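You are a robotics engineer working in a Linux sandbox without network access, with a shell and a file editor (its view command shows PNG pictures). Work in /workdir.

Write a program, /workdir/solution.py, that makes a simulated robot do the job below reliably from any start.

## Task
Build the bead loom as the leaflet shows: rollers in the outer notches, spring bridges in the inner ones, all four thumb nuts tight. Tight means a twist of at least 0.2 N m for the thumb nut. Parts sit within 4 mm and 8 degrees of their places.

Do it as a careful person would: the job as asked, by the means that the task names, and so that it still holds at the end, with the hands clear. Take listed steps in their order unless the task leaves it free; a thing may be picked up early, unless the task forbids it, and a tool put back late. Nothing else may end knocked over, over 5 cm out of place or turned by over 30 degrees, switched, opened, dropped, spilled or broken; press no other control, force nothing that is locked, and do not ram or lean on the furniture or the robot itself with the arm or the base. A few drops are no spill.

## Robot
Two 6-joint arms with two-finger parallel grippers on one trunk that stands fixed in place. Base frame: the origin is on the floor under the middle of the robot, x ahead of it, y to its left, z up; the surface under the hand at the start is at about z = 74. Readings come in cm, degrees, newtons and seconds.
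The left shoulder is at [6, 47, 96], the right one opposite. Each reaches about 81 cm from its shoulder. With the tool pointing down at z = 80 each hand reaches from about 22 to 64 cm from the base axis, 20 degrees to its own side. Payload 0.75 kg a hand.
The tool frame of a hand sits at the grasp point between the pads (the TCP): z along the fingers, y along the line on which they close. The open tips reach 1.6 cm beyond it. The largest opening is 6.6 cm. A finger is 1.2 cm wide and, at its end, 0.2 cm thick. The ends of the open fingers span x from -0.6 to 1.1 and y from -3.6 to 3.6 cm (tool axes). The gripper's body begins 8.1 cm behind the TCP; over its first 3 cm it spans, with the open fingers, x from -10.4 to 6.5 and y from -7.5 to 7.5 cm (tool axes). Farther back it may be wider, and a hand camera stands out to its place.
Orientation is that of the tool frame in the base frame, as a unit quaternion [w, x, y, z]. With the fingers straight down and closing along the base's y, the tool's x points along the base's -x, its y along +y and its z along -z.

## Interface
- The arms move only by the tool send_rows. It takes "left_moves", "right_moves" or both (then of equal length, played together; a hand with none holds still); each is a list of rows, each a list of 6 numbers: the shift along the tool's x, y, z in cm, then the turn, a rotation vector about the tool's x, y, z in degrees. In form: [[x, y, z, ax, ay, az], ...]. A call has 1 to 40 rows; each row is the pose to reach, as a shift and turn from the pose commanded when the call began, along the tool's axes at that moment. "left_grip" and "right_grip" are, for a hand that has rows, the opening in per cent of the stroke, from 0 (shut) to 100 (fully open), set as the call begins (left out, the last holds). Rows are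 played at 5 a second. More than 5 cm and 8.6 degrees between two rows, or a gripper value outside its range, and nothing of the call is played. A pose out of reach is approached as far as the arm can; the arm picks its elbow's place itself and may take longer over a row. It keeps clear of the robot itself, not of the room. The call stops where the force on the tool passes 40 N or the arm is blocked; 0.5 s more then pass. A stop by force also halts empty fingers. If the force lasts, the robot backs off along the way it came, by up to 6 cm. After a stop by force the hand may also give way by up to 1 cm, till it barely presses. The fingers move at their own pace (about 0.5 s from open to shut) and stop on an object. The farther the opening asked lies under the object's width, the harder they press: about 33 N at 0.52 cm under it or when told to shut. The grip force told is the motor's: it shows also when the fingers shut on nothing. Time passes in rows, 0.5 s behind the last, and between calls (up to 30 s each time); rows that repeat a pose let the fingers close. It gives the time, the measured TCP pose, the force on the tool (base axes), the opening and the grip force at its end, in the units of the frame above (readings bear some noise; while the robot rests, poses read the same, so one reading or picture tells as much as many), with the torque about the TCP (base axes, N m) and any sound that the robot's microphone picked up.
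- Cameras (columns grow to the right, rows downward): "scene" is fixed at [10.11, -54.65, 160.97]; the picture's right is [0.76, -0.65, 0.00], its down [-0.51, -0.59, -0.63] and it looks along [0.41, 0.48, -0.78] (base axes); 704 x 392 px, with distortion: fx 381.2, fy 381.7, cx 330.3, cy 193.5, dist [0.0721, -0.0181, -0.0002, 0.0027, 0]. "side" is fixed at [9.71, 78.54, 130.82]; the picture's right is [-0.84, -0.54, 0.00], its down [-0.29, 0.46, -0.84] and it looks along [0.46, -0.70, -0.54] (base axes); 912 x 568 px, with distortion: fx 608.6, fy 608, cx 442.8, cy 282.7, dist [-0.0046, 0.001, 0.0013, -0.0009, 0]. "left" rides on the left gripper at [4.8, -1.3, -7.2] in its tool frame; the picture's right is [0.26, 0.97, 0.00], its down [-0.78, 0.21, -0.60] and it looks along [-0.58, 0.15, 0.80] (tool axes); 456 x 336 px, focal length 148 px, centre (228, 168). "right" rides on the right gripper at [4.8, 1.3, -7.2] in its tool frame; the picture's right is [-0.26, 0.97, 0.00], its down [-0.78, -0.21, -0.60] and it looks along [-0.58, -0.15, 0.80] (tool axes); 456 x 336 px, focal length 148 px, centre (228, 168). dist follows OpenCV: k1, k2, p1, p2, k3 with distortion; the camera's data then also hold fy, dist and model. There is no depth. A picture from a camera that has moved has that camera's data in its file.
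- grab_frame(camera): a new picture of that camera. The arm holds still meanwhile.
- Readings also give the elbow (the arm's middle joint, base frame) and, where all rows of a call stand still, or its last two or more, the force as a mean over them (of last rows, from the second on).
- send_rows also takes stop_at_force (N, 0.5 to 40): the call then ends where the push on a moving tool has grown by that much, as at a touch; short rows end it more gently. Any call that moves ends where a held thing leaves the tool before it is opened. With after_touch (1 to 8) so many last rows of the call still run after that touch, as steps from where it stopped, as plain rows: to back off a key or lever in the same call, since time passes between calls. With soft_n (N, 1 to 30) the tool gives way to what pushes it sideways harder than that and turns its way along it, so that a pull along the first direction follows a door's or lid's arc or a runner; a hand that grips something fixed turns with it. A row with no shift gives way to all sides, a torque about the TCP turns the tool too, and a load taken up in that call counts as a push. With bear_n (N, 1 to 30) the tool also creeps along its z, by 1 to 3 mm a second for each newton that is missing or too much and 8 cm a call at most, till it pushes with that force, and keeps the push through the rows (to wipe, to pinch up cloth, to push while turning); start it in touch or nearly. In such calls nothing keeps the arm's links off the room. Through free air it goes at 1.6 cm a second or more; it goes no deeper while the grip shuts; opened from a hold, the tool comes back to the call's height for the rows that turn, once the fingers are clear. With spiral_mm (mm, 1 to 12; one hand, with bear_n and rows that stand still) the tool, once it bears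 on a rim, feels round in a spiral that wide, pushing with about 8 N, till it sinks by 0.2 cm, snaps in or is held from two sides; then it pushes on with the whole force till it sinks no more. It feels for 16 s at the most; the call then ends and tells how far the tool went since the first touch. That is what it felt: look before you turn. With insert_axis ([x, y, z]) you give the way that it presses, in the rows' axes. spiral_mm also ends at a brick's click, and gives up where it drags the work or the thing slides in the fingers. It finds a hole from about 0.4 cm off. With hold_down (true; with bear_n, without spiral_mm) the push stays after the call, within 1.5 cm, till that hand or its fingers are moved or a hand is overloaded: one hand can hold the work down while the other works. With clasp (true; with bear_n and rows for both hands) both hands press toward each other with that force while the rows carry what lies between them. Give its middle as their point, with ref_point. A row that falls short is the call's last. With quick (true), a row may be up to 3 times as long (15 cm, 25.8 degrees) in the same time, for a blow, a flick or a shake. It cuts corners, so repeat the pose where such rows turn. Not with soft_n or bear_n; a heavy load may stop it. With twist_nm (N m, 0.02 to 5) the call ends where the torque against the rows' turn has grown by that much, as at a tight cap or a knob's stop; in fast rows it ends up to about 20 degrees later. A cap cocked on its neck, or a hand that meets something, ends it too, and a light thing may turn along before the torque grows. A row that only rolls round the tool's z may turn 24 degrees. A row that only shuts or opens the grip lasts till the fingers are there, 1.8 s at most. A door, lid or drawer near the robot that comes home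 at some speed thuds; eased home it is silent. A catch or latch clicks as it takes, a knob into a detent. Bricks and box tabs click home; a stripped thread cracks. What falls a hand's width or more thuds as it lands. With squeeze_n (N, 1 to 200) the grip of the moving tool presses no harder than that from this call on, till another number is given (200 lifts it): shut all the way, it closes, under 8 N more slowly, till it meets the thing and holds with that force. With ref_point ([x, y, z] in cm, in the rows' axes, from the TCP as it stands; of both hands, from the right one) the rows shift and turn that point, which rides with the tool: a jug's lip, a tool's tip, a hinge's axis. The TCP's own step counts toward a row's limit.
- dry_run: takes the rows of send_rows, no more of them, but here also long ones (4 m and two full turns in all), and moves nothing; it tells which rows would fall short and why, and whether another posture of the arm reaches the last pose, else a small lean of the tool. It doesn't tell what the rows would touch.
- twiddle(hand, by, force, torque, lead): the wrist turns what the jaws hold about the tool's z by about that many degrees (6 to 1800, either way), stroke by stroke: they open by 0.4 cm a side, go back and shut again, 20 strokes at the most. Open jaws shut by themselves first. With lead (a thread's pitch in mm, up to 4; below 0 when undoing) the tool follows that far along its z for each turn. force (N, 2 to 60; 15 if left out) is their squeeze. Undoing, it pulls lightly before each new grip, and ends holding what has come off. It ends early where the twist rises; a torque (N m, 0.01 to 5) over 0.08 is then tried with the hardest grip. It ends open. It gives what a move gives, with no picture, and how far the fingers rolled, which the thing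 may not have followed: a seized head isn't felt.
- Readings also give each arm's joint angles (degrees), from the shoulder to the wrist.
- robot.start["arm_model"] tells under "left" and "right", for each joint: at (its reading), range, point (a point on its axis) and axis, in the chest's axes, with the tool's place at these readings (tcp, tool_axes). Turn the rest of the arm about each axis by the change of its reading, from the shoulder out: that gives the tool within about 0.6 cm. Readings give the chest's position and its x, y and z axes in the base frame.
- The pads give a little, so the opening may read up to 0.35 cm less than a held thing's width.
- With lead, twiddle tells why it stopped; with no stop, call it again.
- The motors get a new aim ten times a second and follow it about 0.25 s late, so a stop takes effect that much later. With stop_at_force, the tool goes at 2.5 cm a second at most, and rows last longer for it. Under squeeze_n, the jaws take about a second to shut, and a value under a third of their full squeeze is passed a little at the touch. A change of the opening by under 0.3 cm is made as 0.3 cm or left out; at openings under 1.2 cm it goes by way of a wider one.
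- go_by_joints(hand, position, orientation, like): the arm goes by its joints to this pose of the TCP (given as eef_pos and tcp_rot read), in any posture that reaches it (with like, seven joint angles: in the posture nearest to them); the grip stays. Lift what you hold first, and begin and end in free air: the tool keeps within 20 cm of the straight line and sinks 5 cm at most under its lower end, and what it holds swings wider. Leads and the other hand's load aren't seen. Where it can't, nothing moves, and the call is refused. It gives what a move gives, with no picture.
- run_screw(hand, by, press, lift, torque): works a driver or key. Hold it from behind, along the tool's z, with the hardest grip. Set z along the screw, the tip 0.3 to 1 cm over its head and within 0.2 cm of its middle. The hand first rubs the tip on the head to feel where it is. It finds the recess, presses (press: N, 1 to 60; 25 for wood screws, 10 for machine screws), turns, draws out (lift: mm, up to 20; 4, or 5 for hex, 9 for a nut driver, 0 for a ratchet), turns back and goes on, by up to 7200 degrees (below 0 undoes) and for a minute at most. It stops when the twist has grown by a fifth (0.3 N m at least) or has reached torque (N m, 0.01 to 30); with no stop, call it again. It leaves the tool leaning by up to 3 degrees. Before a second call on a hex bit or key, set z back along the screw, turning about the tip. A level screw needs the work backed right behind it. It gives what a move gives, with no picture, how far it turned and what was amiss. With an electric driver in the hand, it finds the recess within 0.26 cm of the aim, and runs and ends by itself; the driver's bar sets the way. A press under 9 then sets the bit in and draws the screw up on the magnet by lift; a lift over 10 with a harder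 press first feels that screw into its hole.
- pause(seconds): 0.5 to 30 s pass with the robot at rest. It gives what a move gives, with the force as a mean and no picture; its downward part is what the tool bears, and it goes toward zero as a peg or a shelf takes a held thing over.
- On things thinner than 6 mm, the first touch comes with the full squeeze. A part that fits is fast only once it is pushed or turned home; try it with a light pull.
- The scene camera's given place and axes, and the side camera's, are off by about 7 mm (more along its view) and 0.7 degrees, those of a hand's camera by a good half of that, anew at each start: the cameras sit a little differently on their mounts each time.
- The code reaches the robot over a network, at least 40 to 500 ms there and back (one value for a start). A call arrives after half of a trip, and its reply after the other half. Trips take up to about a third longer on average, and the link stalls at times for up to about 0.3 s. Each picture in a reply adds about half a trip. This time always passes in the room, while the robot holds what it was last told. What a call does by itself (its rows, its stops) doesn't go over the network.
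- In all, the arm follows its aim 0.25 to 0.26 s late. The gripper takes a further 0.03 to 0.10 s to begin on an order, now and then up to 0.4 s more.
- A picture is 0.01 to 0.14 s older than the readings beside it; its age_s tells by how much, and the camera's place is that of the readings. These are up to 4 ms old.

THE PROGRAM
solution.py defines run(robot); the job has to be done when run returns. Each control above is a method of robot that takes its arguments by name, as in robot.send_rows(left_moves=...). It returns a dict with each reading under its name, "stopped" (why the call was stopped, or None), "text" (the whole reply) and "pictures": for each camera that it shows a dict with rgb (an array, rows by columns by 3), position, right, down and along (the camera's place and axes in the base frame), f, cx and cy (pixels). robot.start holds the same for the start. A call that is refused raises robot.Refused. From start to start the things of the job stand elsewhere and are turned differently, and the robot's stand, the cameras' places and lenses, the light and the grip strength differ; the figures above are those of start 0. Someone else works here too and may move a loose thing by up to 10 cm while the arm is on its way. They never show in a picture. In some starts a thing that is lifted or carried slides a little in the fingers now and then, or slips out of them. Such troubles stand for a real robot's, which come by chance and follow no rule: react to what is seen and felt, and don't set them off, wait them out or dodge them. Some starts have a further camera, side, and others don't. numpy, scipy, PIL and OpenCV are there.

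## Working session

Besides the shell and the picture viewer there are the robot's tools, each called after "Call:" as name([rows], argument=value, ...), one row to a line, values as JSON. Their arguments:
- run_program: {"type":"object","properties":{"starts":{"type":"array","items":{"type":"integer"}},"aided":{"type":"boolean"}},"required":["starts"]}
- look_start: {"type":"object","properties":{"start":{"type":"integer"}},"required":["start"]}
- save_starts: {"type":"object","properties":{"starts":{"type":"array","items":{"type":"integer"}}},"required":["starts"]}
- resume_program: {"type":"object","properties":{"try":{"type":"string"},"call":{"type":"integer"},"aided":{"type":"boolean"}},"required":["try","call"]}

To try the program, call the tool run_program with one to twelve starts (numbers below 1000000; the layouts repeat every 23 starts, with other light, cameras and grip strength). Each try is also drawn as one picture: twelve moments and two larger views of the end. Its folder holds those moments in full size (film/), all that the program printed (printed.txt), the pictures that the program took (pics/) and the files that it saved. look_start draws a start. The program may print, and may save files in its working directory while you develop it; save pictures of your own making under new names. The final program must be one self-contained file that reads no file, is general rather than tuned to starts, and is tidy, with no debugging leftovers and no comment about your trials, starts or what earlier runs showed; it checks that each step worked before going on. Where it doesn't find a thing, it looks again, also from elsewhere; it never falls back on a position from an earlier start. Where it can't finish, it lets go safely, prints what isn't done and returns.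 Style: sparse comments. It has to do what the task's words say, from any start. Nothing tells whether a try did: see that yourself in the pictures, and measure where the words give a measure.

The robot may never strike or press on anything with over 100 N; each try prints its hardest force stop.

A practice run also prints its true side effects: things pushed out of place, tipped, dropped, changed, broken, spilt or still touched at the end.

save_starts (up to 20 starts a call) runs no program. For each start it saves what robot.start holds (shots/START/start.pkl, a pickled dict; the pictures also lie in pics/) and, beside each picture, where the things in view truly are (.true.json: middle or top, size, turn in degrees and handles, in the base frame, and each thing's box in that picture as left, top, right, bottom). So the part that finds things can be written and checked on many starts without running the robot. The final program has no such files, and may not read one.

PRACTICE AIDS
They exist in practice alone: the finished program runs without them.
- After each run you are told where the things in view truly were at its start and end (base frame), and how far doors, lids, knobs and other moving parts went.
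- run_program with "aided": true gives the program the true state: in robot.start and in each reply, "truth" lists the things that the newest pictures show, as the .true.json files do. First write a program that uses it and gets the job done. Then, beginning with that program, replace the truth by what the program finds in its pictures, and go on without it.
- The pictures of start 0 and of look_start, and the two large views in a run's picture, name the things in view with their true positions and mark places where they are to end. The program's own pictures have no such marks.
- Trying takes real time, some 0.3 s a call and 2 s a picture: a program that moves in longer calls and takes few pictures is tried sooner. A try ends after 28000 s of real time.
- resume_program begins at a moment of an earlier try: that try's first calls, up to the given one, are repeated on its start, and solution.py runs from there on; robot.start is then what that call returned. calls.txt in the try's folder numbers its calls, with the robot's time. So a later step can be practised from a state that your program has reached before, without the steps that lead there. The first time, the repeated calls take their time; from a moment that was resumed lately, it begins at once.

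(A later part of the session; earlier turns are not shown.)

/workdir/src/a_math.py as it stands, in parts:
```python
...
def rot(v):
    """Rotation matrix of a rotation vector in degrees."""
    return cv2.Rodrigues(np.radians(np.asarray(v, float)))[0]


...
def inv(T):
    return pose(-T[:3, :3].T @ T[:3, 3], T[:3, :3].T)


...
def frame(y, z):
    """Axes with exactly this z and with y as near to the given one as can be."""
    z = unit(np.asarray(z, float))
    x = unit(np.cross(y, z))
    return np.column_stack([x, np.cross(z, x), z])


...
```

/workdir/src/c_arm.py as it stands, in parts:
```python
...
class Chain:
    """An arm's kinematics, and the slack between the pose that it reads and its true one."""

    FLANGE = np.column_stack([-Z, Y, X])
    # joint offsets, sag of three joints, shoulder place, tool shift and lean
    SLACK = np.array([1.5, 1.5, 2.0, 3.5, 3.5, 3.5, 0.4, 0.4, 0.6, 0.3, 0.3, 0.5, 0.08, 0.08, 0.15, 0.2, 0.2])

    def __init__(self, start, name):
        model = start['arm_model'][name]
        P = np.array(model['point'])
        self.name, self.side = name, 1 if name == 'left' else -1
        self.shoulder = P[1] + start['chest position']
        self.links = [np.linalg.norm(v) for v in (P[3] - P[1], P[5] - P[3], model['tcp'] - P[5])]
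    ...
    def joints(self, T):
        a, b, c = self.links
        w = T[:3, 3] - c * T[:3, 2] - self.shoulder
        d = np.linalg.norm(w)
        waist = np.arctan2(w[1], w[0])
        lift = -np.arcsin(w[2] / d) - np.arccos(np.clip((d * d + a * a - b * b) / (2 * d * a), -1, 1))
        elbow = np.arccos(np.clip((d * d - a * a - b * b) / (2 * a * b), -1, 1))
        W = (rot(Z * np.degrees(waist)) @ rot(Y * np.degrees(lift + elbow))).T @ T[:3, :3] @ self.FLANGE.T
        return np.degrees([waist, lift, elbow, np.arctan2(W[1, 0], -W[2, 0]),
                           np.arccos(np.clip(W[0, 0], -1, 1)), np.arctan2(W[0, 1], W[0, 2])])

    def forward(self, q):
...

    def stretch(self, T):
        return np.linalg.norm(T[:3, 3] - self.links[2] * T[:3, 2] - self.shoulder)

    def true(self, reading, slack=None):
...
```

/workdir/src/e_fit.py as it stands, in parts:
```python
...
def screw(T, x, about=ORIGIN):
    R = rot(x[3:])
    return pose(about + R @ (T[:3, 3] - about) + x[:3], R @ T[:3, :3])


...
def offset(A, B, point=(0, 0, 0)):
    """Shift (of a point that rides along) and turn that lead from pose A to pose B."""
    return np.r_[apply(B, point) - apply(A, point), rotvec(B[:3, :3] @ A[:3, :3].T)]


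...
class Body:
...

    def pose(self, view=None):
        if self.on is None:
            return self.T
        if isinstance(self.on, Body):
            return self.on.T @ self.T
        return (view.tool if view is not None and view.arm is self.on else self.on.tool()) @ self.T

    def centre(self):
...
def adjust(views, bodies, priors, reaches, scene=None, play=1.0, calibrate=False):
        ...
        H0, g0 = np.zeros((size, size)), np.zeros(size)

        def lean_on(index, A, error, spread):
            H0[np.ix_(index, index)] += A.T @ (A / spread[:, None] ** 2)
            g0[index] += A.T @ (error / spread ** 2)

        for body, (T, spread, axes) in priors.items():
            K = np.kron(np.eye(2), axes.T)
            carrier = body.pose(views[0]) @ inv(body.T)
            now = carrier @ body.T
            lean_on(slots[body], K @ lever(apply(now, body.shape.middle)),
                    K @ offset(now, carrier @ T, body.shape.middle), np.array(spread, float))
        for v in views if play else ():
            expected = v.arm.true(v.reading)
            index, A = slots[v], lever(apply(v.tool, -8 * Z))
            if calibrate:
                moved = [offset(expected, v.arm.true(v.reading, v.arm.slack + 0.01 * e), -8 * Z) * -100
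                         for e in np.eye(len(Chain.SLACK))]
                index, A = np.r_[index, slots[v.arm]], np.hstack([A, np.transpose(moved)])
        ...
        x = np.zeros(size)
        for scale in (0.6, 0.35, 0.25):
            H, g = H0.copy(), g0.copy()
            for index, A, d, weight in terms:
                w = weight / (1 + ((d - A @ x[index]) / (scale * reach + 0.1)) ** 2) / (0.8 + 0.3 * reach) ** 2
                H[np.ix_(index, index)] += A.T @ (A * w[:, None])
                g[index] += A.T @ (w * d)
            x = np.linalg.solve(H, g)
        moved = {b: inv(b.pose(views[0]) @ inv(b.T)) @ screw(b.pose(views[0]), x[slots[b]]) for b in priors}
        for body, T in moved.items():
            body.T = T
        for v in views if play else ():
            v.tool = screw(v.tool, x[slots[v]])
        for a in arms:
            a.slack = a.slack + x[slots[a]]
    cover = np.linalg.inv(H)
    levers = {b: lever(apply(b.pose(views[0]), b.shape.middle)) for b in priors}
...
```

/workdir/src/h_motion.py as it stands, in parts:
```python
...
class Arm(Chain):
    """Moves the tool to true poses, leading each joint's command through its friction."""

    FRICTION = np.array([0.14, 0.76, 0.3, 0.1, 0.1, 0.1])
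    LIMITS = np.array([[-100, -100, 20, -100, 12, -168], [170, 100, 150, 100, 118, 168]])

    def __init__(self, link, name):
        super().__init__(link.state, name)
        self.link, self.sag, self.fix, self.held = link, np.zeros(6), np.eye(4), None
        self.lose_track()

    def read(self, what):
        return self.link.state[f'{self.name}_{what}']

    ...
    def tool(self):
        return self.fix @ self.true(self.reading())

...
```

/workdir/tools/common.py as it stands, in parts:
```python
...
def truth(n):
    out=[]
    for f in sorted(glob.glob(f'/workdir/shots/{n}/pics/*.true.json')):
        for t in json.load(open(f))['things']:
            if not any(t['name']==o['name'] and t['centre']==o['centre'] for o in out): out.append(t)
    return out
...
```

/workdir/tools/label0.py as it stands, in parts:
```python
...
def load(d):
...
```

```bash
cd /workdir && cat exp/dev.py exp/e1.py tools/common.py tools/lib.py tools/label1.py tools/t_scene.py; cat runs/011_start9/printed.txt | tail -40; ls runs | tail -20
```

```text
# ======== development logging
import pickle, time, traceback
np.set_printoptions(precision=2,suppress=True,linewidth=250)
LOG=[];DEV={'n':0}
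def say(*a): print('[%d %.0fs]'%(DEV['n'],DEV['job'].link.state['clock']),*a)
def snap(job,view):
    if job.scene is None: return None
    return [(b.kind,b.pose(view).copy(),'held' if isinstance(b.on,Chain) else 'seat' if b.on else '') for b in job.scene.bodies()]
def _wrap(cls,name):
    def deco(f):
        old=getattr(cls,name);setattr(cls,name,lambda s,*a,**k:f(old,s,*a,**k))
    return deco
@_wrap(Link,'call')
def _(old,s,control,**k):
    r=old(s,control,**k);DEV['n']+=1;DEV['last']=r
    if control!='grab_frame' and (r['stopped'] or control!='send_rows' or 'bear_n' in k): say('  >',control,{a:b for a,b in k.items() if 'moves' not in a},'STOP:',r['stopped'],'|',' / '.join(l for l in r['text'].split('\n') if not l.startswith(('left','right','chest','clock'))))
    return r
@_wrap(Job,'__init__')
def _(old,s,robot): DEV['job']=s;old(s,robot)
@_wrap(Job,'picture')
def _(old,s,arm):
    v=old(s,arm);r=DEV['last'];v.entry=dict(n=DEV['n'],cam=arm.name,pic=r['pictures'][arm.name],truth=r.get('truth'),state={k:x for k,x in s.link.state.items() if k not in('pictures','truth','text')});LOG.append(v.entry);return v
def keep(job,v): v.entry.update(tool=v.tool.copy(),mount=v.arm.mount,slack=v.arm.slack.copy(),bodies=snap(job,v))
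@_wrap(Job,'survey')
def _(old,s,*a):
    old(s,*a)
    for v in s.scene.views:
        if 'tool' not in v.entry: keep(s,v)
    say('survey',len(s.scene.parts),'base',s.scene.base.T[:2,3],rotvec(s.scene.base.T)[2].round(1),'front',s.scene.front,[a.slack[:6] for a in s.arms])
@_wrap(Job,'look')
def _(old,s,arm,*a,**k):
    v=old(s,arm,*a,**k);keep(s,v);DEV['view']=v;return v
@_wrap(Job,'inspect')
def _(old,s,arm,part,*a):
    T=part.T
    try: return old(s,arm,part,*a)
    finally:
        if 'view' in DEV: keep(s,DEV['view']);say('inspect',part.kind,part.centre(),'up',part.T[2,:3],'moved',np.round(gap(T,part.T),2),'fix',offset(arm.true(arm.reading()),arm.tool(),TIP))
@_wrap(Job,'refit_held')
def _(old,s,part,view):
    T=part.T;old(s,part,view);say('  held',offset(T,part.T,part.shape.middle),'support',np.round(view.support(part,[]),0),'open',view.opening)
@_wrap(Job,'take')
def _(old,s,arm,part,g):
    say('take',arm.name,part.kind,'tilt %.0f'%tilt(part.T@g.T),'cost',g.cost,'q',arm.joints(part.T@g.T).round());old(s,arm,part,g);say('  took: open',arm.read('opening'))
_run=run
def run(robot):
    try: _run(robot)
    except Exception: traceback.print_exc();print(traceback.format_exc()[-300:])
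    finally: pickle.dump(LOG,open('log.pkl','wb'))
def run(robot):
    J=Job(robot);J.survey();S=J.scene;base=S.base
    def pr(arm,tag,T=None): say(tag,'' if T is None else arm.error(T),'F',arm.read('wrist_force'),'M',arm.read('wrist_torque'),'open',arm.read('opening'))
    # rigid drag by one stud
    yaw=rotvec(base.T)[2];goal=90 if yaw>0 else -90;mid=np.mean([m.T[1,3] for m in S.mats]);p0=base.T[:3,3];p1=np.array([max(S.front+9,38),mid,74])
    for rep in range(2):
        yaw=rotvec(base.T)[2];p0=base.T[:3,3]
        path=[pose(p0+(p1-p0)*t,rot(Z*(yaw+(goal-yaw)*t))) for t in np.linspace(0,1,7)];best=(np.inf,)
        for arm in J.arms:
            for g in grasps('base',base.T[:3,:3],31):
                c=max(arm.strain(B@g.T) for B in path)+.5*tilt(base.T@g.T);q=np.array([arm.joints(B@g.T)[5] for B in path])
                if c<best[0] and abs(np.diff(q)).max()<90:
                    c+=crowding(S,base.T@g.T,g.opening,base,base.T)
                    if c<best[0]: best=(c,arm,g)
        c,arm,g=best;J.travel(arm,arm.within_reach(shifted(base.T@g.T,6*Z)),OPEN);J.look(arm);T=base.T@g.T
        arm.settle(shifted(T,4.5*Z),.2);arm.go(T,grip=g.opening,pace=1.5);pr(arm,'at stud',T);arm.grip(0);pr(arm,'shut',T)
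        arm.go(*[B@g.T for B in path[1:]],pace=1.5,free=False);pr(arm,'dragged',path[-1]@g.T);arm.grip(3);pr(arm,'opened',path[-1]@g.T)
        arm.go(arm.within_reach(shifted(arm.tool(),9*Z)));arm.grip(OPEN);v=J.picture(arm);J.travel(arm,pose([p1[0]-2,mid+arm.side*10,93],downward(-90*arm.side)));w=J.picture(arm)
        old=base.T;b,=S.find_plates.__func__(type('o',(),{'views':[v,w]}),'base',1,PLATE);base.T=b.T
        for r in(14,10,7,5,3,2): adjust([v,w],[base],{base:S.prior(base,3)},[r],S.bodies())
        say('base from',p0[:2],round(yaw),'to',base.T[:2,3],rotvec(base.T)[2].round(1),'wanted',p1[:2],goal);goal=90 if rotvec(base.T)[2]>0 else -90
    for k,seat in enumerate(J.seats[:4]):
        arm=min(J.arms,key=lambda a:np.linalg.norm(a.shoulder-J.seat_poses(seat)[0][:3,3]))
        t=time.time();P=[(J.plan(arm,p,[(0,T) for T in J.seat_poses(seat)],31,1.),p) for p in S.loose() if p.kind=='cheek'];(c,g,place),part=min(P,key=lambda o:o[0][0]);say('plan',[round(o[0][0],1) for o in P],'%.1fs'%(time.time()-t))
        if g is None: continue
        J.inspect(arm,part,part.T@g.T);c,g,place=J.plan(arm,part,[(0,T) for T in J.seat_poses(seat)],31,1.);J.take(arm,part,g);local=inv(base.T)@place
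        at=lambda h: base.T@pose(Z*(STUD_TOP-POCKET+h))@local@inv(part.T)
        J.travel(arm,at(1.5));arm.settle(at(1.2),.15);J.look(arm);tip=part.T[:3,3]
        arm.settle(at(.4),.07,tip,6);say('above',arm.error(at(0),tip))
        off=[[0,0,0],[.25,0,0],[0,0,0],[0,.15,0]][k]
        if k%2: arm.go(shifted(at(.4),off))
        for h in(-.2,-.7,-1.2):
            arm.go(shifted(at(h),off),pace=.3,free=False);say('  h',h,arm.error(at(0),tip),'F',arm.read('wrist_force'))
        if arm.error(at(0),tip)[2]>-.6:
            ax=(arm.tool()[:3,:3].T@-Z).tolist();arm.send([np.eye(4)]*2,bear_n=8,spiral_mm=5,insert_axis=ax);say('  spiral',arm.error(at(0),tip),'F',arm.read('wrist_force'))
        if arm.error(at(0),tip)[2]<-.6:
            for h in(-6.5,-7.2,-7.7,-8.2):
                arm.go(at(h),pace=1.2,free=False);say('  h',h,arm.error(at(0),tip),'F',arm.read('wrist_force'))
            arm.go(at(-7.6),free=False);J.look(arm);J.release(arm,g.width+1.2);part.on,part.T=base,local;J.travel(arm,shifted(arm.tool(),5*Z),OPEN);J.look(arm)
        else:
            arm.go(at(1.2));J.look(arm);return
import pickle, json, numpy as np, cv2, glob, os
def start(n): return pickle.load(open(f'/workdir/shots/{n}/start.pkl','rb'))
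def truth(n):
    out=[]
    for f in sorted(glob.glob(f'/workdir/shots/{n}/pics/*.true.json')):
        for t in json.load(open(f))['things']:
            if not any(t['name']==o['name'] and t['centre']==o['centre'] for o in out): out.append(t)
    return out
def save(name,rgb,s=1,interp=cv2.INTER_CUBIC):
    if s!=1: rgb=cv2.resize(rgb,None,fx=s,fy=s,interpolation=interp)
    cv2.imwrite(f'/workdir/view/{name}.png',rgb[...,::-1] if rgb.ndim==3 else rgb)
def proj(p,P):
    P=np.atleast_2d(np.asarray(P,float))-np.asarray(p['position'])
    x,y,z=P@p['right'],P@p['down'],P@p['along']
    x,y=x/z,y/z
    if 'dist' in p:
        k1,k2,p1,p2,k3=p['dist'];r=x*x+y*y;g=1+k1*r+k2*r*r+k3*r**3
        x,y=x*g+2*p1*x*y+p2*(r+2*x*x),y*g+p1*(r+2*y*y)+2*p2*x*y
    return np.stack([p['f']*x+p['cx'],p.get('fy',p['f'])*y+p['cy']],-1)
import os; os.environ.setdefault('OPENBLAS_NUM_THREADS','1')
import sys,time
from common import *
for f in sorted(glob.glob('/workdir/src/[a-g]_*.py')): exec(compile(open(f).read(),f,'exec'))
np.set_printoptions(precision=2,suppress=True,linewidth=200)
from scipy.spatial import ConvexHull
SHAPES['leaflet']=Shape([block((0, 0.2), 21.0, (0, 29.8))], step=1.0)
KIND={'loom base':'base','loom cheek':'cheek','warp roller':'roller','spring bridge':'bridge','clamp bar':'bar','thumb nut':'nut'}
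def finger_pieces(o):
    out=[]
    def sec(z,a,b,s,t=None):
        L=1.6-z;t=min(.16+.42*L,2.3) if t is None else t
        return [[x,s*(o/2+y),z] for x in(a,b) for y in(.096*L,t)]
    for s in SIGNS:
        for pc in[[(1.6,-.146,.828),(-.3,-.817,1.216)],[(-.3,-.817,.22),(-5.2,-2.55,-1.55),(-5.7,-2.4,-1.7)],[(-.3,.22,1.216),(-4.,1.03,1.97)],[(-4.,1.03,1.97),(-4.3,1.07,2.15),(-5.0,1.9,3.1),(-5.7,1.8,3.1)],[(-5.55,-1.8,1.8),(-9,-1.8,1.8)]]:
            out.append(np.array(sum([sec(z,a,b,s) for z,a,b in pc],[])))
    return out
UV=np.stack(np.meshgrid(np.arange(456.),np.arange(336.)),-1)
def finger_depth(M,o,f=148.1):
    D=(np.concatenate([(UV-[228,168])/f,np.ones((336,456,1))],-1).reshape(-1,3)@M[:3,:3].T).astype('f');e=M[:3,3];best=np.full(len(D),np.inf,'f');lo=100*456
    for V in finger_pieces(o):
        eq=np.unique(ConvexHull(V).equations.round(5),axis=0).astype('f');den=D[lo:]@eq[:,:3].T;num=-(eq[:,:3]@e+eq[:,3]).astype('f');den[abs(den)<1e-7]=1e-7;t=num/den
        t0=np.where(den<0,t,0).max(1);t1=np.where(den>0,t,np.inf).min(1);best[lo:]=np.where(t0<t1,np.minimum(best[lo:],t0),best[lo:])
    return best.reshape(336,456)
def overlay(v,bodies,s=3,gamma=1):
    im=cv2.resize((255*(v.rgb/255)**gamma).astype(np.uint8),None,fx=s,fy=s,interpolation=cv2.INTER_CUBIC)
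    for b in bodies:
        P,u,n,l,rim=v.edges(b,bodies);c=v.clear[u[:,1].astype(int),u[:,0].astype(int)]>.5
        for (x,y),r in zip(((u+.5)*s-.5)[c],rim[c]): cv2.circle(im,(int(round(x)),int(round(y))),0 if s<3 else 1,(0,255,0) if r else (0,255,255),-1)
    return im
def render(v,bodies):
    depth=np.full((336,456),np.inf);idx=np.full((336,456),-1);eye=v.camera()[:3,3]
    for i,b in enumerate(bodies):
        T=b.pose(v);u,z=v.project(apply(T,list(itertools.product(*zip(b.shape.low,b.shape.high)))))
        if z.max()<1: continue
        x0,y0=np.clip(u.min(0)-2,0,[456,336]).astype(int);x1,y1=np.clip(u.max(0)+3,0,[456,336]).astype(int)
        if z.min()<1: x0,y0,x1,y1=0,0,456,336
        if x1<=x0 or y1<=y0: continue
        t=b.shape.hit(apply(inv(T),eye),v.rays(UV[y0:y1,x0:x1].reshape(-1,2))@T[:3,:3]).reshape(y1-y0,x1-x0);m=t<depth[y0:y1,x0:x1]
        depth[y0:y1,x0:x1][m]=t[m];idx[y0:y1,x0:x1][m]=i
    return idx,depth
def mosaic(ims,n):
    ims=list(ims);ims+=[np.zeros_like(ims[0])]*(-len(ims)%n);return np.vstack([np.hstack(ims[i:i+n]) for i in range(0,len(ims),n)])
def finger_masks(M,o,f=148.1):
    """depth of the exact lower finger, mask of the rough whole"""
    def one(pcs):
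        D=(np.concatenate([(UV-[228,168])/f,np.ones((336,456,1))],-1).reshape(-1,3)@M[:3,:3].T).astype('f');e=M[:3,3];best=np.full(len(D),np.inf,'f');lo=90*456
        for V in pcs:
            eq=np.unique(ConvexHull(V).equations.round(5),axis=0).astype('f');den=D[lo:]@eq[:,:3].T;num=-(eq[:,:3]@e+eq[:,3]).astype('f');den[abs(den)<1e-7]=1e-7;t=num/den
            t0=np.where(den<0,t,0).max(1);t1=np.where(den>0,t,np.inf).min(1);best[lo:]=np.where(t0<t1,np.minimum(best[lo:],t0),best[lo:])
        return best.reshape(336,456)
    P=finger_pieces(o);a=one([P[0],P[2],P[5],P[7]]);return a,one([P[i] for i in(1,3,4,6,8,9)])
_fm={}
PAL=np.array([[0,0,0],[120,90,40],[40,60,200],[255,255,255],[255,160,0],[200,0,0],[0,220,0],[0,220,220],[255,0,255],[255,255,0],[110,110,110]]+[[60,0,80]]*245,np.uint8)
def make_label(v,bodies,doubt=()):
    idx,depth=render(v,bodies);rgb=cv2.GaussianBlur(v.rgb,(0,0),1.2)
    lab=np.array([CLASS[b.kind] for b in bodies]+[0],np.uint8)[idx]
    mats=[b for b in bodies if b.kind=='mat'];front=min(m.T[0,3] for m in mats)-11.8-12;by=np.mean([m.T[1,3] for m in mats])
    D=v.rays(UV);e=v.camera()[:3,3];t=(74-e[2])/np.minimum(D[...,2],-1e-3);P=e+t[...,None]*D
    key=(v.arm.mount.tobytes(),round(v.opening*20))
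    if key not in _fm:
        if len(_fm)>40:_fm.clear()
        _fm[key]=finger_masks(v.arm.mount,v.opening)
    fa,fb=_fm[key];rough=np.isfinite(fb).astype(np.uint8);wide=cv2.dilate(rough,np.ones((19,19)))>0;core=cv2.erode(rough,np.ones((13,13)))>0
    on=(P[...,0]>front+2)&(P[...,0]<front+62)&(abs(P[...,1]-by)<62);s=(rgb[...,0]-rgb[...,2])/(rgb[...,0]+rgb[...,2]+20)
    m=on&(idx<0)&~wide&~np.isfinite(fa)&(P[...,0]<front+38)&(abs(P[...,1]-by)<40);med=np.median(s[m]) if m.sum()>300 else .33
    free=idx<0;lab[free]=255;lab[free&(s<.42*med)]=0;lab[free&on&(s>.66*med)]=1;lab[free&(P[...,0]<front-3)]=0
    for p,r in doubt:
        u,z=v.project(np.array([p]));dist=np.linalg.norm(np.cross(unit(D),p-e),axis=-1);lab[(dist<r)&(D@(p-e)>0)]=255
    tip=fa<depth+.15;dark=np.median(rgb[core|tip].reshape(-1,3).max(1))
    big=np.isin(lab,(2,3,4))&(rgb.max(2)<dark*1.15)&(s<.35*med)&(lab!=2);lab[cv2.erode(big.astype(np.uint8),np.ones((3,3)))>0]=255
    grey=(s<.45*med)&(rgb.max(2)<dark*1.5+8);near=~(depth<cv2.erode(np.minimum(fb,99).astype('f'),np.ones((19,19)))-.3)
    lab[wide&near&(grey|(rough>0))]=255;lab[near&(core&(rgb.max(2)<dark*2.2+15)|(rough>0)&grey)]=10;lab[tip]=10
    return lab
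def show_label(rgb,lab):
    c=PAL[lab];out=(rgb*.55+c*.45).astype(np.uint8);return out
from label0 import *
def job(d):
    arms,views,bodies=reload(d);ims=[];labs=[];first=views[0].e['truth'];log=pickle.load(open(d+'/log.pkl','rb'));first=log[0]['truth']
    nuts=[b for b in bodies if b.kind=='nut'];n4=[b for b in nuts if not any(np.linalg.norm(b.centre()-t['centre'])<.6 for t in first)]
    doubt=[(b.centre(),2.0) for b in n4];moved=set()
    for v in views:
        for t in v.e['truth']:
            if not any(t['name']==o['name'] and np.linalg.norm(np.subtract(t['centre'],o['centre']))<.25 for o in first) and not any(np.linalg.norm(b.centre()-t['centre'])<1.5 for b in n4): moved.add((t['name'],tuple(t['centre'])))
        dd=list(doubt);bs=list(bodies)
        for name,c in moved:
            dd.append((np.array(c),SHAPES[KIND[name]].radius+.5))
            dd+=[(b.centre(),b.shape.radius+.4) for b in bodies if b.kind==KIND[name] and np.linalg.norm(b.centre()-c)<11]
        ims.append(v.e['pic']['rgb']);labs.append(make_label(v,bs,dd))
    np.savez_compressed('/workdir/data/'+os.path.basename(d)+'.npz',rgb=np.array(ims),lab=np.array(labs));print(d,len(ims),moved,len(n4),flush=True)
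if __name__=='__main__':
    from multiprocessing import Pool
    cv2.setNumThreads(1)
    with Pool(2) as P: P.map(job,sys.argv[1:],1)
from lib import *
NET=Segmenter(open(os.environ.get('NET','/workdir/nets/n1.pkl.txt')).read())
def views_of(log,pick):
    arms={};views=[]
    for h in('left','right'):
        es=[e for e in log if e['cam']==h and pick(e,h)];a=arms[h]=Chain(es[0]['state'],h);vs=[View(e['pic'],a,reading_of(e['state'],h),e['state'][h+'_opening'],NET(e['pic']['rgb'])) for e in es]
        a.mount=find_mount(sorted([v for v in vs if v.opening>1],key=lambda v:-v.opening),given_mount(es[0]['pic'],vs[0].reading));views+=vs
    return arms,views
def axis_err(k,A,B):
    i=0 if k=='roller' else 2;t=angle(A[:3,i],B[:3,i]);t=min(t,180-t) if k in('roller','bar') else t;y=angle(A[:3,0],B[:3,0])
    return t,(0 if k=='nut' else min(y,180-y))
def topview(sc,views,s=.2):
    G=grid(np.arange(90,14,-s),np.arange(76,-76,-s),[74.5])[:,:,0];im=np.stack([pooled(views,[(v.rgb[...,c]/255*v.clear,(1-v.rgb[...,c]/255)*v.clear) for v in views],G)[0] for c in range(3)],-1)*255
    im=np.ascontiguousarray(im.astype(np.uint8))
    for z,col in((74.5,(255,0,0)),(79,(255,0,255)),(86,(0,0,255))):
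        m=(sc.clutter((G*[1,1,0]+[0,0,z]).reshape(-1,3)).reshape(G.shape[:2])<0).astype(np.uint8);im[(m-cv2.erode(m,np.ones((3,3))))>0]=col
    for b in sc.bodies():
        P=apply(b.pose(),b.shape.edges[:,:3]);i=np.clip(((90-P[:,0])/s).astype(int),0,len(im)-1);j=np.clip(((76-P[:,1])/s).astype(int),0,im.shape[1]-1);im[i,j]=PAL[CLASS[b.kind]]
    im[int((90-sc.front)/s)]=(0,255,0);return im
def job(d):
    log=pickle.load(open(d+'/log.pkl','rb'));f=pickle.load(open(d+'/fit.pkl','rb'));t=time.time()
    arms,views=views_of(log,lambda e,h:e['state'][h+'_eef_pos'][2]>86.3);sc=Scene(views);tr=[Body(k,T) for k,T in f['bodies']]
    me=max(gap(arms[h].mount,f['mounts'][h])[0] for h in arms);A=np.array([b.centre() for b in sc.bodies()]);out=[];used=set()
    pairs=[(b,min([o for o in sc.bodies() if o.kind==b.kind] or [sc.base],key=lambda o:np.linalg.norm(o.centre()-b.centre()))) for b in tr if b.kind!='leaflet']
    good=[(a,b) for a,b in pairs if np.linalg.norm(a.centre()-b.centre())<2];P,Q=[np.array([p[i].centre()[:2]@[1,1j] for p in good]) for i in(0,1)];r=np.vdot(Q-Q.mean(),P-P.mean());r/=abs(r);E=[]
    for a,b in pairs:
        e=abs((b.centre()[:2]@[1,1j]-Q.mean())*r+P.mean()-a.centre()[:2]@[1,1j]);ez=b.centre()[2]-a.centre()[2];tl,y=axis_err(a.kind,a.T,b.T);E.append([e,abs(ez)])
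        if e>.35 or abs(ez)>.25 or tl>8 or y>5: out.append('%s%s e%.1f z%.1f t%.0f(%.0f) y%.0f'%(a.kind,a.centre()[:2].round(),e,ez,tl,angle(a.T[:3,2],Z),y))
    print(d[-8:],len(views),'%.0fs n%d mount %.2f med'%(time.time()-t,len(sc.parts),me),np.median(E,0),'front',sc.front,(sc.mats[0].T[0,3]-23.8).round(1),'|',' | '.join(out),flush=True)
    return topview(sc,views)
if __name__=='__main__':
    from multiprocessing import Pool
    cv2.setNumThreads(1)
    with Pool(2) as P: R=P.map(job,sys.argv[1:],1)
    save('m',mosaic(R[:6],2))
[84 173s]   h -7.7 [-0.06 -0.01 -7.24] F [-1.7, 3.9, 9.4]
[85 174s]   h -8.2 [-0.05 -0.02 -7.24] F [-3.0, 7.2, 19.3]
[87 175s]   held [ 0.01 -0.01  0.    0.48  0.06  0.07] support [ 75. 115.] open 1.74
Traceback (most recent call last):
  File "solution.py", line 2149, in run
    try: _run(robot)
         ~~~~^^^^^^^
  File "solution.py", line 2098, in run
    arm.go(at(-7.6),free=False);J.look(arm);J.release(arm,g.width+1.2);part.on,part.T=base,local;J.travel(arm,shifted(arm.tool(),5*Z),OPEN);J.look(arm)
                                                                                                                                            ~~~~~~^^^^^
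  File "solution.py", line 2113, in <lambda>
    old=getattr(cls,name);setattr(cls,name,lambda s,*a,**k:f(old,s,*a,**k))
                                                           ~^^^^^^^^^^^^^^
  File "solution.py", line 2134, in _
    v=old(s,arm,*a,**k);keep(s,v);DEV['view']=v;return v
  File "solution.py", line 1064, in look
    self.scene.update(view)
    ~~~~~~~~~~~~~~~~~^^^^^^
  File "solution.py", line 800, in update
    adjust([view], list(priors), priors, [8, 5, 3, 2, 2], self.bodies())
    ~~~~~~^^^^^^^^^^^^^^^^^^^^^^^^^^^^^^^^^^^^^^^^^^^^^^^^^^^^^^^^^^^^^^
  File "solution.py", line 490, in adjust
    K @ offset(now, carrier @ T, body.shape.middle), np.array(spread, float))
        ~~~~~~^^^^^^^^^^^^^^^^^^^^^^^^^^^^^^^^^^^^^
  File "solution.py", line 335, in offset
    return np.r_[apply(B, point) - apply(A, point), rotvec(B[:3, :3] @ A[:3, :3].T)]
                                                    ~~~~~~^^^^^^^^^^^^^^^^^^^^^^^^^
  File "solution.py", line 23, in rotvec
    return np.degrees(Rotation.from_matrix(R[:3, :3]).as_rotvec())
                      ~~~~~~~~~~~~~~~~~~~~^^^^^^^^^^^
  File "scipy/spatial/transform/_rotation.pyx", line 1143, in scipy.spatial.transform._rotation.Rotation.from_matrix
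ValueError: Non-positive determinant (left-handed or null coordinate frame) in rotation matrix 0: [[ 0.    0.   -0.  ]
 [ 0.    0.   -0.  ]
 [-0.   -0.    0.14]].
~~~~~~~~^^^^^^^^^^^
  File "scipy/spatial/transform/_rotation.pyx", line 1143, in scipy.spatial.transform._rotation.Rotation.from_matrix
ValueError: Non-positive determinant (left-handed or null coordinate frame) in rotation matrix 0: [[ 0.    0.   -0.  ]
 [ 0.    0.   -0.  ]
 [-0.   -0.    0.14]].

006_start12
006_start13
006_start18
006_start20
006_start22
006_start3
006_start7
006_start8
007_start0
007_start4
008_start1
008_start5
008_start9
009_start1
009_start5
010_start1
010_start5
011_start1
011_start4
011_start9
```

View /workdir/start0/pics/000_scene.png

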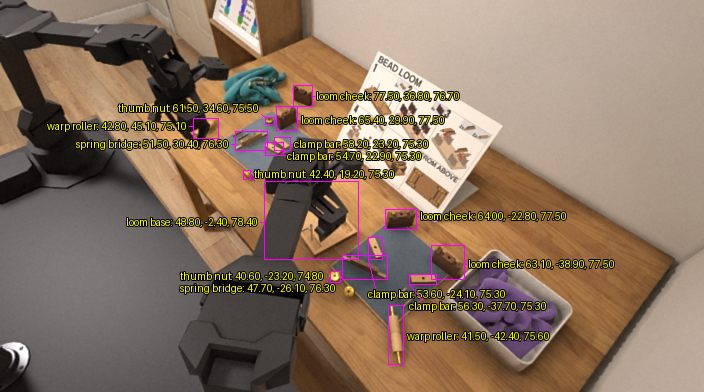

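```bash
cd /workdir && cat runs/011_start9/printed.txt | head -40; ls runs/011_start9 runs/011_start9/pics | head -80; ls view | head -50
```

```text
[40 75s] survey 16 base [39.37 -2.02] -54.8 front 25.0 [array([-2.24,  0.07,  0.27,  6.03, -0.98, -0.84]), array([-0.95, -0.27,  0.47,  1.58,  1.  , -2.76])]
[44 93s] at stud [-0.   -0.01  0.14] F [0.8, 0.1, 2.8] M [-0.14, 0.05, 0.06] open 3.01
[45 94s] shut [-0.01 -0.03  0.12] F [1.0, 1.0, 1.9] M [-0.1, 0.06, -0.01] open 0.54
[46 98s] dragged [ 0.58 -0.68 -0.15] F [4.2, 1.3, -2.4] M [-0.14, 0.03, 0.0] open 0.54
[47 99s] opened [-0.07 -0.01 -0.02] F [3.2, 3.8, -2.2] M [-0.1, 0.05, 0.02] open 3.04
[52 107s] base from [39.37 -2.02] -55 to [35.29 -1.17] -70.4 wanted [38.  -1.5] -90
[56 117s] at stud [ 0.02 -0.04  0.03] F [1.4, 0.5, 2.0] M [-0.1, 0.07, 0.0] open 3.01
[57 118s] shut [ 0.01 -0.04  0.  ] F [0.8, -0.9, 2.7] M [-0.06, 0.05, -0.06] open 0.54
[58 120s] dragged [ 0.89 -0.69 -0.  ] F [1.1, -5.4, 0.9] M [0.03, -0.16, 0.1] open 0.54
[59 121s] opened [-0.02  0.02 -0.01] F [-1.2, -1.7, 0.3] M [-0.05, 0.04, 0.01] open 3.04
[64 130s] base from [35.29 -1.17] -70 to [35.25 -1.23] -70.5 wanted [38.  -1.5] -90
[64 130s] plan [np.float64(45.3), inf, inf, np.float64(4.5)] 0.2s
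[67 142s] inspect cheek [56.87 27.61 77.53] up [0.   0.01 1.  ] moved [0.12 0.64] fix [-0.26 -0.05  0.16  0.4  -0.44 -0.02]
[67 142s] take left cheek tilt 0 cost 0.0 q [ -21.  -30.   53.   -0.   67. -161.]
[72 150s]   took: open 1.74
[75 160s]   held [-0.06  0.   -0.01  0.52 -0.05  0.65] support [75. 99.] open 1.74
[78 164s] above [-0.03 -0.04  0.39]
[79 165s]   h -0.2 [ 0.02  0.11 -0.21] F [0.0, -0.6, 1.0]
[80 166s]   h -0.7 [-0.07  0.1  -0.7 ] F [-2.2, 2.8, 0.5]
[81 168s]   h -1.2 [-0.04  0.02 -1.1 ] F [0.3, -1.6, 1.6]
[82 170s]   h -6.5 [-0.04 -0.01 -6.31] F [-0.8, -0.3, 2.0]
[83 172s]   h -7.2 [-0.04  0.01 -6.98] F [-0.2, 1.1, 0.9]
[84 173s]   h -7.7 [-0.06 -0.01 -7.24] F [-1.7, 3.9, 9.4]
[85 174s]   h -8.2 [-0.05 -0.02 -7.24] F [-3.0, 7.2, 19.3]
[87 175s]   held [ 0.01 -0.01  0.    0.48  0.06  0.07] support [ 75. 115.] open 1.74
Traceback (most recent call last):
  File "solution.py", line 2149, in run
    try: _run(robot)
         ~~~~^^^^^^^
  File "solution.py", line 2098, in run
    arm.go(at(-7.6),free=False);J.look(arm);J.release(arm,g.width+1.2);part.on,part.T=base,local;J.travel(arm,shifted(arm.tool(),5*Z),OPEN);J.look(arm)
                                                                                                                                            ~~~~~~^^^^^
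  File "solution.py", line 2113, in <lambda>
    old=getattr(cls,name);setattr(cls,name,lambda s,*a,**k:f(old,s,*a,**k))
                                                           ~^^^^^^^^^^^^^^
  File "solution.py", line 2134, in _
    v=old(s,arm,*a,**k);keep(s,v);DEV['view']=v;return v
  File "solution.py", line 1064, in look
    self.scene.update(view)
    ~~~~~~~~~~~~~~~~~^^^^^^
runs/011_start9:
calls.txt
film
film.png
log.pkl
pics
printed.txt
solution.py

runs/011_start9/pics:
000_left.json
000_left.png
000_right.json
000_right.png
000_scene.json
000_scene.png
000_side.json
000_side.png
005_left.json
005_left.png
008_left.json
008_left.png
010_left.json
010_left.png
013_left.json
013_left.png
015_left.json
015_left.png
018_left.json
018_left.png
020_left.json
020_left.png
023_left.json
023_left.png
025_left.json
025_left.png
029_right.json
029_right.png
032_right.json
032_right.png
034_right.json
034_right.png
037_right.json
037_right.png
039_right.json
039_right.png
042_right.json
042_right.png
044_right.json
044_right.png
047_right.json
047_right.png
049_right.json
049_right.png
054_right.json
054_right.png
063_right.json
063_right.png
066_right.json
066_right.png
069_right.json
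069_right.png
078_right.json
078_right.png
081_right.json
081_right.png
085_left.json
085_left.png
095_left.json
095_left.png
108_left.json
108_left.png
113_left.json
113_left.png
a.png
b.png
bar.png
bridge.png
cheek.png
lab.png
m.png
nut.png
roller.png
scenes0.png
scenes1.png
scenes2.png
scenes3.png
```

View /workdir/runs/011_start9/film.png

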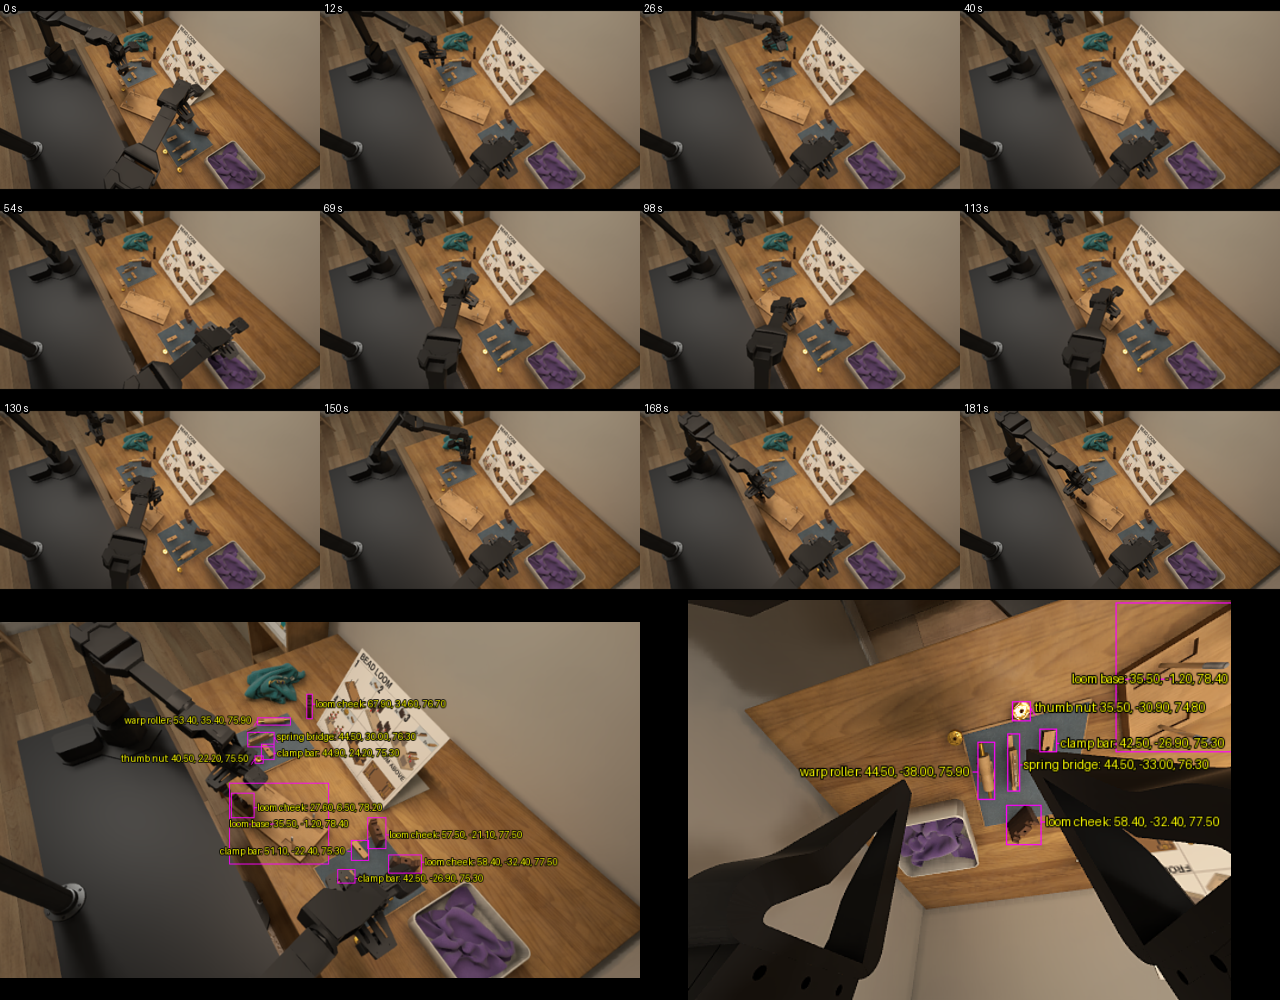

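```bash
cd /workdir && cat > tools/moved.py <<'E'
import pickle,sys,numpy as np
for d in sys.argv[1:]:
    try: log=pickle.load(open(d+'/log.pkl','rb'))
    except Exception: continue
    if not isinstance(log,list) or not log or not log[0].get('truth'): continue
    seen=[];out=[]
    for i,e in enumerate(log):
        for t in e['truth']:
            if not any(t['name']==n and np.linalg.norm(np.subtract(t['centre'],c))<.3 for n,c in seen):
                near=[np.linalg.norm(np.subtract(t['centre'],c)) for n,c in seen if n==t['name']]
                if near and min(near)<11 and i>0: out.append('%s@%d t%.0f %s d%.1f'%(t['name'].split()[1],i,e['state']['clock'],t['centre'],min(near)))
                seen.append((t['name'],t['centre']))
    print(d,len(log),out[:6])
E
python3 tools/moved.py runs/00[5678]* runs/011*; python3 - <<'E'
import pickle
log=pickle.load(open('/workdir/runs/011_start9/log.pkl','rb'))
for e in log[-3:]:
    print(e['n'],[t for t in e['truth'] if 'base' in t['name'] or ('cheek' in t['name'] and t['centre'][0]<35)])
E
for s in 1 4; do grep -v '^ \|Trace' runs/011_start$s/printed.txt | head -14 | cut -c1-200; done
```

```text
runs/005_start2 53 []
runs/005_start4 55 []
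runs/005_start6 54 []
runs/006_start0 54 []
runs/006_start11 54 []
runs/006_start12 55 []
runs/006_start13 55 []
runs/006_start18 54 []
runs/006_start20 55 []
runs/006_start22 55 []
runs/006_start3 55 ['bar@36 t129 [44.1, -33.6, 75.3] d8.9']
runs/006_start7 52 []
runs/006_start8 55 []
runs/011_start1 25 ['base@19 t100 [44.1, 1.2, 78.4] d5.6', 'roller@19 t100 [47.8, -33.5, 75.1] d0.4', 'bridge@19 t100 [45.7, -24.6, 76.3] d2.0', 'cheek@19 t100 [57.7, -16.3, 77.5] d1.2', 'bar@19 t100 [52.5, -18.3, 75.3] d1.4', 'cheek@19 t100 [58.3, -26.6, 77.5] d1.6']
runs/011_start4 25 ['base@19 t105 [42.3, 4.1, 78.4] d4.9', 'roller@19 t105 [44.9, 35.5, 75.9] d0.6', 'bridge@19 t105 [44.9, 30.4, 76.3] d0.6', 'cheek@19 t105 [57.3, 22.6, 77.5] d0.4', 'bar@19 t105 [51.6, 22.7, 75.3] d0.5', 'cheek@19 t105 [57.7, 29.7, 77.5] d0.5']
runs/011_start9 28 ['base@19 t102 [35.5, -1.2, 78.4] d4.3', 'cheek@26 t175 [27.7, 6.5, 78.7] d8.2', 'cheek@27 t180 [27.6, 6.5, 78.2] d0.5']
75 [{'name': 'loom base', 'centre': [35.5, -1.2, 78.4], 'size': [29.0, 13.4, 8.9], 'yaw': 110.0, 'tilt': 0, 'foot_top_z': [74.0, 82.9]}, {'name': 'loom cheek', 'centre': [27.5, 6.4, 86.9], 'size': [7.0, 1.8, 5.5], 'yaw': -70.0, 'tilt': 1, 'foot_top_z': [84.1, 89.7]}]
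87 [{'name': 'loom base', 'centre': [35.5, -1.2, 78.4], 'size': [29.0, 13.4, 8.9], 'yaw': 110.0, 'tilt': 0, 'foot_top_z': [74.0, 82.9]}, {'name': 'loom cheek', 'centre': [27.7, 6.5, 78.7], 'size': [7.0, 1.8, 5.5], 'yaw': -70.0, 'tilt': 0, 'foot_top_z': [75.9, 81.4]}]
91 [{'name': 'loom base', 'centre': [35.5, -1.2, 78.4], 'size': [29.0, 13.4, 8.9], 'yaw': 110.0, 'tilt': 0, 'foot_top_z': [74.0, 82.9]}, {'name': 'loom cheek', 'centre': [27.6, 6.5, 78.2], 'size': [7.0, 1.8, 5.5], 'yaw': -70.0, 'tilt': 0, 'foot_top_z': [75.5, 81.0]}]
[40 70s] survey 16 base [48.74  4.98] 19.5 front 25.0 [array([-0.03, -0.19,  0.48,  0.57, -1.54, -0.96]), array([-0.73, -0.14,  0.07,  2.6 , -1.32,  1.19])]
[44 88s] at stud [-0.03 -0.08  0.33] F [-0.1, -0.9, 1.0] M [0.14, 0.11, -0.02] open 3.0
[45 90s] shut [ 0.03 -0.02  0.22] F [-1.2, 1.5, 2.6] M [-0.03, -0.03, -0.04] open 0.52
[46 96s] dragged [ 0.7   0.6  -0.16] F [-3.4, 9.6, 1.7] M [-0.03, -0.08, -0.06] open 0.52
[47 97s] opened [ 0.71  0.62 -0.16] F [0.5, -0.7, 0.0] M [-0.02, 0.03, 0.01] open 3.04
[52 106s] base from [48.74  4.98] 19 to [44.44  1.47] 35.7 wanted [38.    8.65] 90
[56 114s] at stud [-0.05 -0.04 -0.03] F [0.3, -0.6, 1.7] M [0.14, 0.01, 0.02] open 3.0
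[57 115s] shut [ 0.02  0.02 -0.09] F [-1.5, 1.4, 2.8] M [0.01, 0.01, 0.02] open 0.52
[58 118s] dragged [ 0.09  0.21 -0.14] F [3.7, -5.9, 1.0] M [0.19, 0.09, -0.07] open 0.52
[59 120s] opened [ 0.11  0.21 -0.14] F [-0.2, -0.5, 0.4] M [0.01, 0.01, 0.02] open 3.04
[64 129s] base from [44.44  1.47] 36 to [44.31  0.76] 38.3 wanted [38.    8.65] 90
[64 129s] plan [inf, inf, np.float64(13.2), np.float64(1.3)] 0.3s
[67 138s] inspect cheek [ 57.33 -25.5   77.55] up [0.01 0.   1.  ] moved [0. 0.] fix [-0.18  0.08  0.02 -0.01 -0.07 -0.07]
<run_path>.Trouble: the cheek is no longer where it was
[40 74s] survey 16 base [43.93  0.58] -20.5 front 25.0 [array([-0.96,  0.23,  0.43,  5.44,  3.37, -5.78]), array([ 0.6 , -0.14,  0.24,  1.07, -0.48, -0.64])]
[44 94s] at stud [-0.01  0.11  0.28] F [-0.1, 0.5, 2.2] M [0.11, -0.03, 0.02] open 3.0
[45 95s] shut [-0.01  0.14  0.18] F [-1.5, 2.4, 1.9] M [-0.01, -0.02, -0.07] open 0.54
[46 101s]   > send_rows {} STOP: stopped in row 25 (left hand): the held thing left the tool; the commanded pose is now the measured one | stopped in row 25 (left hand): the held thing left the tool; 
[46 101s] dragged [-0.53 -0.65  0.04] F [-2.3, 3.3, -0.2] M [-0.05, -0.11, -0.01] open 0.0
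[47 102s] opened [-0.47 -0.69  0.02] F [-1.1, 0.4, 0.2] M [0.04, 0.12, 0.02] open 3.0
[52 110s] base from [43.93  0.58] -20 to [41.54  4.84] -39.3 wanted [38.   -0.71] -90
[56 122s] at stud [ 0.11 -0.09  0.05] F [0.0, -1.0, 1.9] M [0.08, 0.14, 0.02] open 3.0
[57 123s] shut [ 0.01 -0.02 -0.03] F [0.8, -0.1, 1.4] M [-0.01, 0.04, -0.01] open 0.54
[58 127s] dragged [-1.06 -0.45 -0.11] F [-6.0, 0.6, -1.1] M [0.0, 0.0, 0.02] open 0.55
[59 128s] opened [-0.05  0.21 -0.12] F [-2.0, 2.8, 0.9] M [0.05, 0.05, 0.02] open 3.05
[64 136s] base from [41.54  4.84] -39 to [42.51  5.58] -43.1 wanted [38.   -0.71] -90
[64 136s] plan [inf, np.float64(1.3), np.float64(5.4), inf] 0.2s
[66 144s] inspect cheek [55.88 23.24 77.51] up [0.   0.01 1.  ] moved [0. 0.] fix [ 0.12 -0.55 -0.31 -1.07 -0.15  0.09]
```

```bash
cd /workdir && python3 - <<'E'
import re
def sub(f,a,b):
    s=open(f).read();assert s.count(a)==1,(f,a,s.count(a));open(f,'w').write(s.replace(a,b))
# adjust: carriers
sub('src/e_fit.py','''    R = rot(x[3:])
    return pose(about + R @ (T[:3, 3] - about) + x[:3], R @ T[:3, :3])''','''    R = rot(x[3:])
    return pose(about + R @ (T[:3, 3] - about) + x[:3], frame(*(R @ T[:3, 1:3]).T))''')
sub('src/e_fit.py','''    def pose(self, view=None):
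        if self.on is None:
            return self.T
        if isinstance(self.on, Body):
            return self.on.T @ self.T
        return (view.tool if view is not None and view.arm is self.on else self.on.tool()) @ self.T
''','''    def carrier(self, view=None):
        if self.on is None:
            return np.eye(4)
        if isinstance(self.on, Body):
            return self.on.T
        return view.tool if view is not None and view.arm is self.on else self.on.tool()

    def pose(self, view=None):
        return self.carrier(view) @ self.T
''')
sub('src/e_fit.py','''            carrier = body.pose(views[0]) @ inv(body.T)
            now = carrier @ body.T
''','''            now = body.pose(views[0])
''')
sub('src/e_fit.py','offset(now, carrier @ T,','offset(now, body.carrier(views[0]) @ T,')
sub('src/e_fit.py','inv(b.pose(views[0]) @ inv(b.T)) @ screw','inv(b.carrier(views[0])) @ screw')
sub('src/c_arm.py','''        a, b, c = self.links
        w = T[:3, 3] - c * T[:3, 2] - self.shoulder
        d = np.linalg.norm(w)
        waist = np.arctan2(w[1], w[0])
        lift = -np.arcsin(w[2] / d) - np.arccos(np.clip((d * d + a * a - b * b) / (2 * d * a), -1, 1))
        elbow = np.arccos(np.clip((d * d - a * a - b * b) / (2 * a * b), -1, 1))
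        W = (rot(Z * np.degrees(waist)) @ rot(Y * np.degrees(lift + elbow))).T @ T[:3, :3] @ self.FLANGE.T
        return np.degrees([waist, lift, elbow, np.arctan2(W[1, 0], -W[2, 0]),
                           np.arccos(np.clip(W[0, 0], -1, 1)), np.arctan2(W[0, 1], W[0, 2])])
''','''        """The six joint angles for a pose, or for each of an array of poses."""
        a, b, c = self.links
        w = T[..., :3, 3] - c * T[..., :3, 2] - self.shoulder
        d = np.linalg.norm(w, axis=-1, keepdims=True)
        waist = np.arctan2(w[..., 1:2], w[..., :1])
        lift = -np.arcsin(w[..., 2:] / d) - np.arccos(np.clip((d * d + a * a - b * b) / (2 * d * a), -1, 1))
        elbow = np.arccos(np.clip((d * d - a * a - b * b) / (2 * a * b), -1, 1))
        fore = np.cos(lift + elbow) * (np.cos(waist) * X + np.sin(waist) * Y) - np.sin(lift + elbow) * Z
        across = np.cos(waist) * Y - np.sin(waist) * X
        W = np.stack([fore, across, np.cross(fore, across)], -2) @ T[..., :3, :3] @ self.FLANGE.T
        wrist = [np.arctan2(W[..., 1, :1], -W[..., 2, :1]), np.arccos(np.clip(W[..., 0, :1], -1, 1)),
                 np.arctan2(W[..., 0, 1:2], W[..., 0, 2:])]
        return np.degrees(np.concatenate([waist, lift, elbow] + wrist, -1))
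''')
sub('src/c_arm.py','''    def stretch(self, T):
        return np.linalg.norm(T[:3, 3] - self.links[2] * T[:3, 2] - self.shoulder)
''','''    def stretch(self, P):
        """How far the wrist is from the shoulder when the tool points down at these points."""
        return np.linalg.norm(P + self.links[2] * Z - self.shoulder, axis=-1)

    def strain(self, T):
        """The cost of a true pose near the arm's limits; inf beyond them."""
        q = self.joints(T) - self.slack[:6]
        spare = np.minimum(q - self.LIMITS[0], self.LIMITS[1] - q)
        cost = 0.5 * np.maximum(15 - spare, 0).sum(-1) + 0.03 * (np.abs(q[..., 3]) + np.abs(q[..., 5]))
        return np.where(spare.min(-1) < 0, np.inf, cost)
''')
sub('src/c_arm.py','''    # joint offsets, sag''','''    LIMITS = np.array([[-100, -100, 20, -100, 12, -168], [170, 100, 150, 100, 118, 168]])
    # joint offsets, sag''')
E
python3 - <<'E'
import sys;sys.path.insert(0,'/workdir/tools')
from lib import *
for n in range(23):
    tr=truth(n);b=[t for t in tr if 'base' in t['name']][0];out=[]
    for t in tr:
        if 'cheek' in t['name']:
            c=np.array(t['centre']);v=c[:2]-[6,47*np.sign(c[1]-b['centre'][1])];d=np.linalg.norm(v);phi=(t['yaw']-np.degrees(np.arctan2(v[1],v[0]))+90)%180-90
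            if d>60 or t['tilt']>20: out.append('%.0f/%.0f%s'%(d,phi,'F' if t['tilt']>20 else ''))
        elif 'base' not in t['name']:
            c=np.array(t['centre']);d=min(np.linalg.norm(c[:2]-[6,47*s]) for s in(-1,1))
            if d>57.5: out.append('%s%.0f'%(t['name'].split()[1][:3],d))
    print(n,b['centre'][:2],b['yaw'],' '.join(out))
E
```

```text
0 [48.8, -2.4] -98.0 62/18 72/-64 63/-56
1 [48.4, 4.8] -161.0 60/58
2 [51.1, -0.2] -32.0 61/-66 69/32 64/-5
3 [42.5, -9.6] 177.0 61/-3 63/47
4 [44.6, -0.2] -21.0 64/-9
5 [43.5, -2.1] 164.0 65/-47 62/-51 nut62
6 [47.1, -5.9] -11.0 63/-62 bar58 66/-78F
7 [53.7, -6.9] 177.0 66/-58 bar61 74/-49 63/54F nut66
8 [47.9, 7.5] 8.0 60/-83 66/76 63/61 bar58 66/63F
9 [39.7, -2.1] 126.0 63/67
10 [42.8, 5.6] -93.0 54/-70F
11 [53.2, 10.1] 85.0 68/45 66/58 bar60
12 [40.7, -1.3] 48.0 69/-36
13 [43.0, -4.4] 5.0 62/74
14 [45.1, 7.6] -23.0 71/75 bar59
15 [44.4, -4.1] -175.0 62/-48
16 [42.9, -1.5] -24.0 66/58
17 [51.4, -4.6] 33.0 61/-66 66/-83 60/69 nut63
18 [48.3, 4.4] -31.0 61/30 68/13 nut62
19 [50.4, -0.3] -128.0 61/-66 67/-81 62/40 64/-78
20 [42.6, 0.3] 177.0 
21 [43.8, -5.9] 62.0 
22 [43.9, -4.2] -9.0 65/44
```

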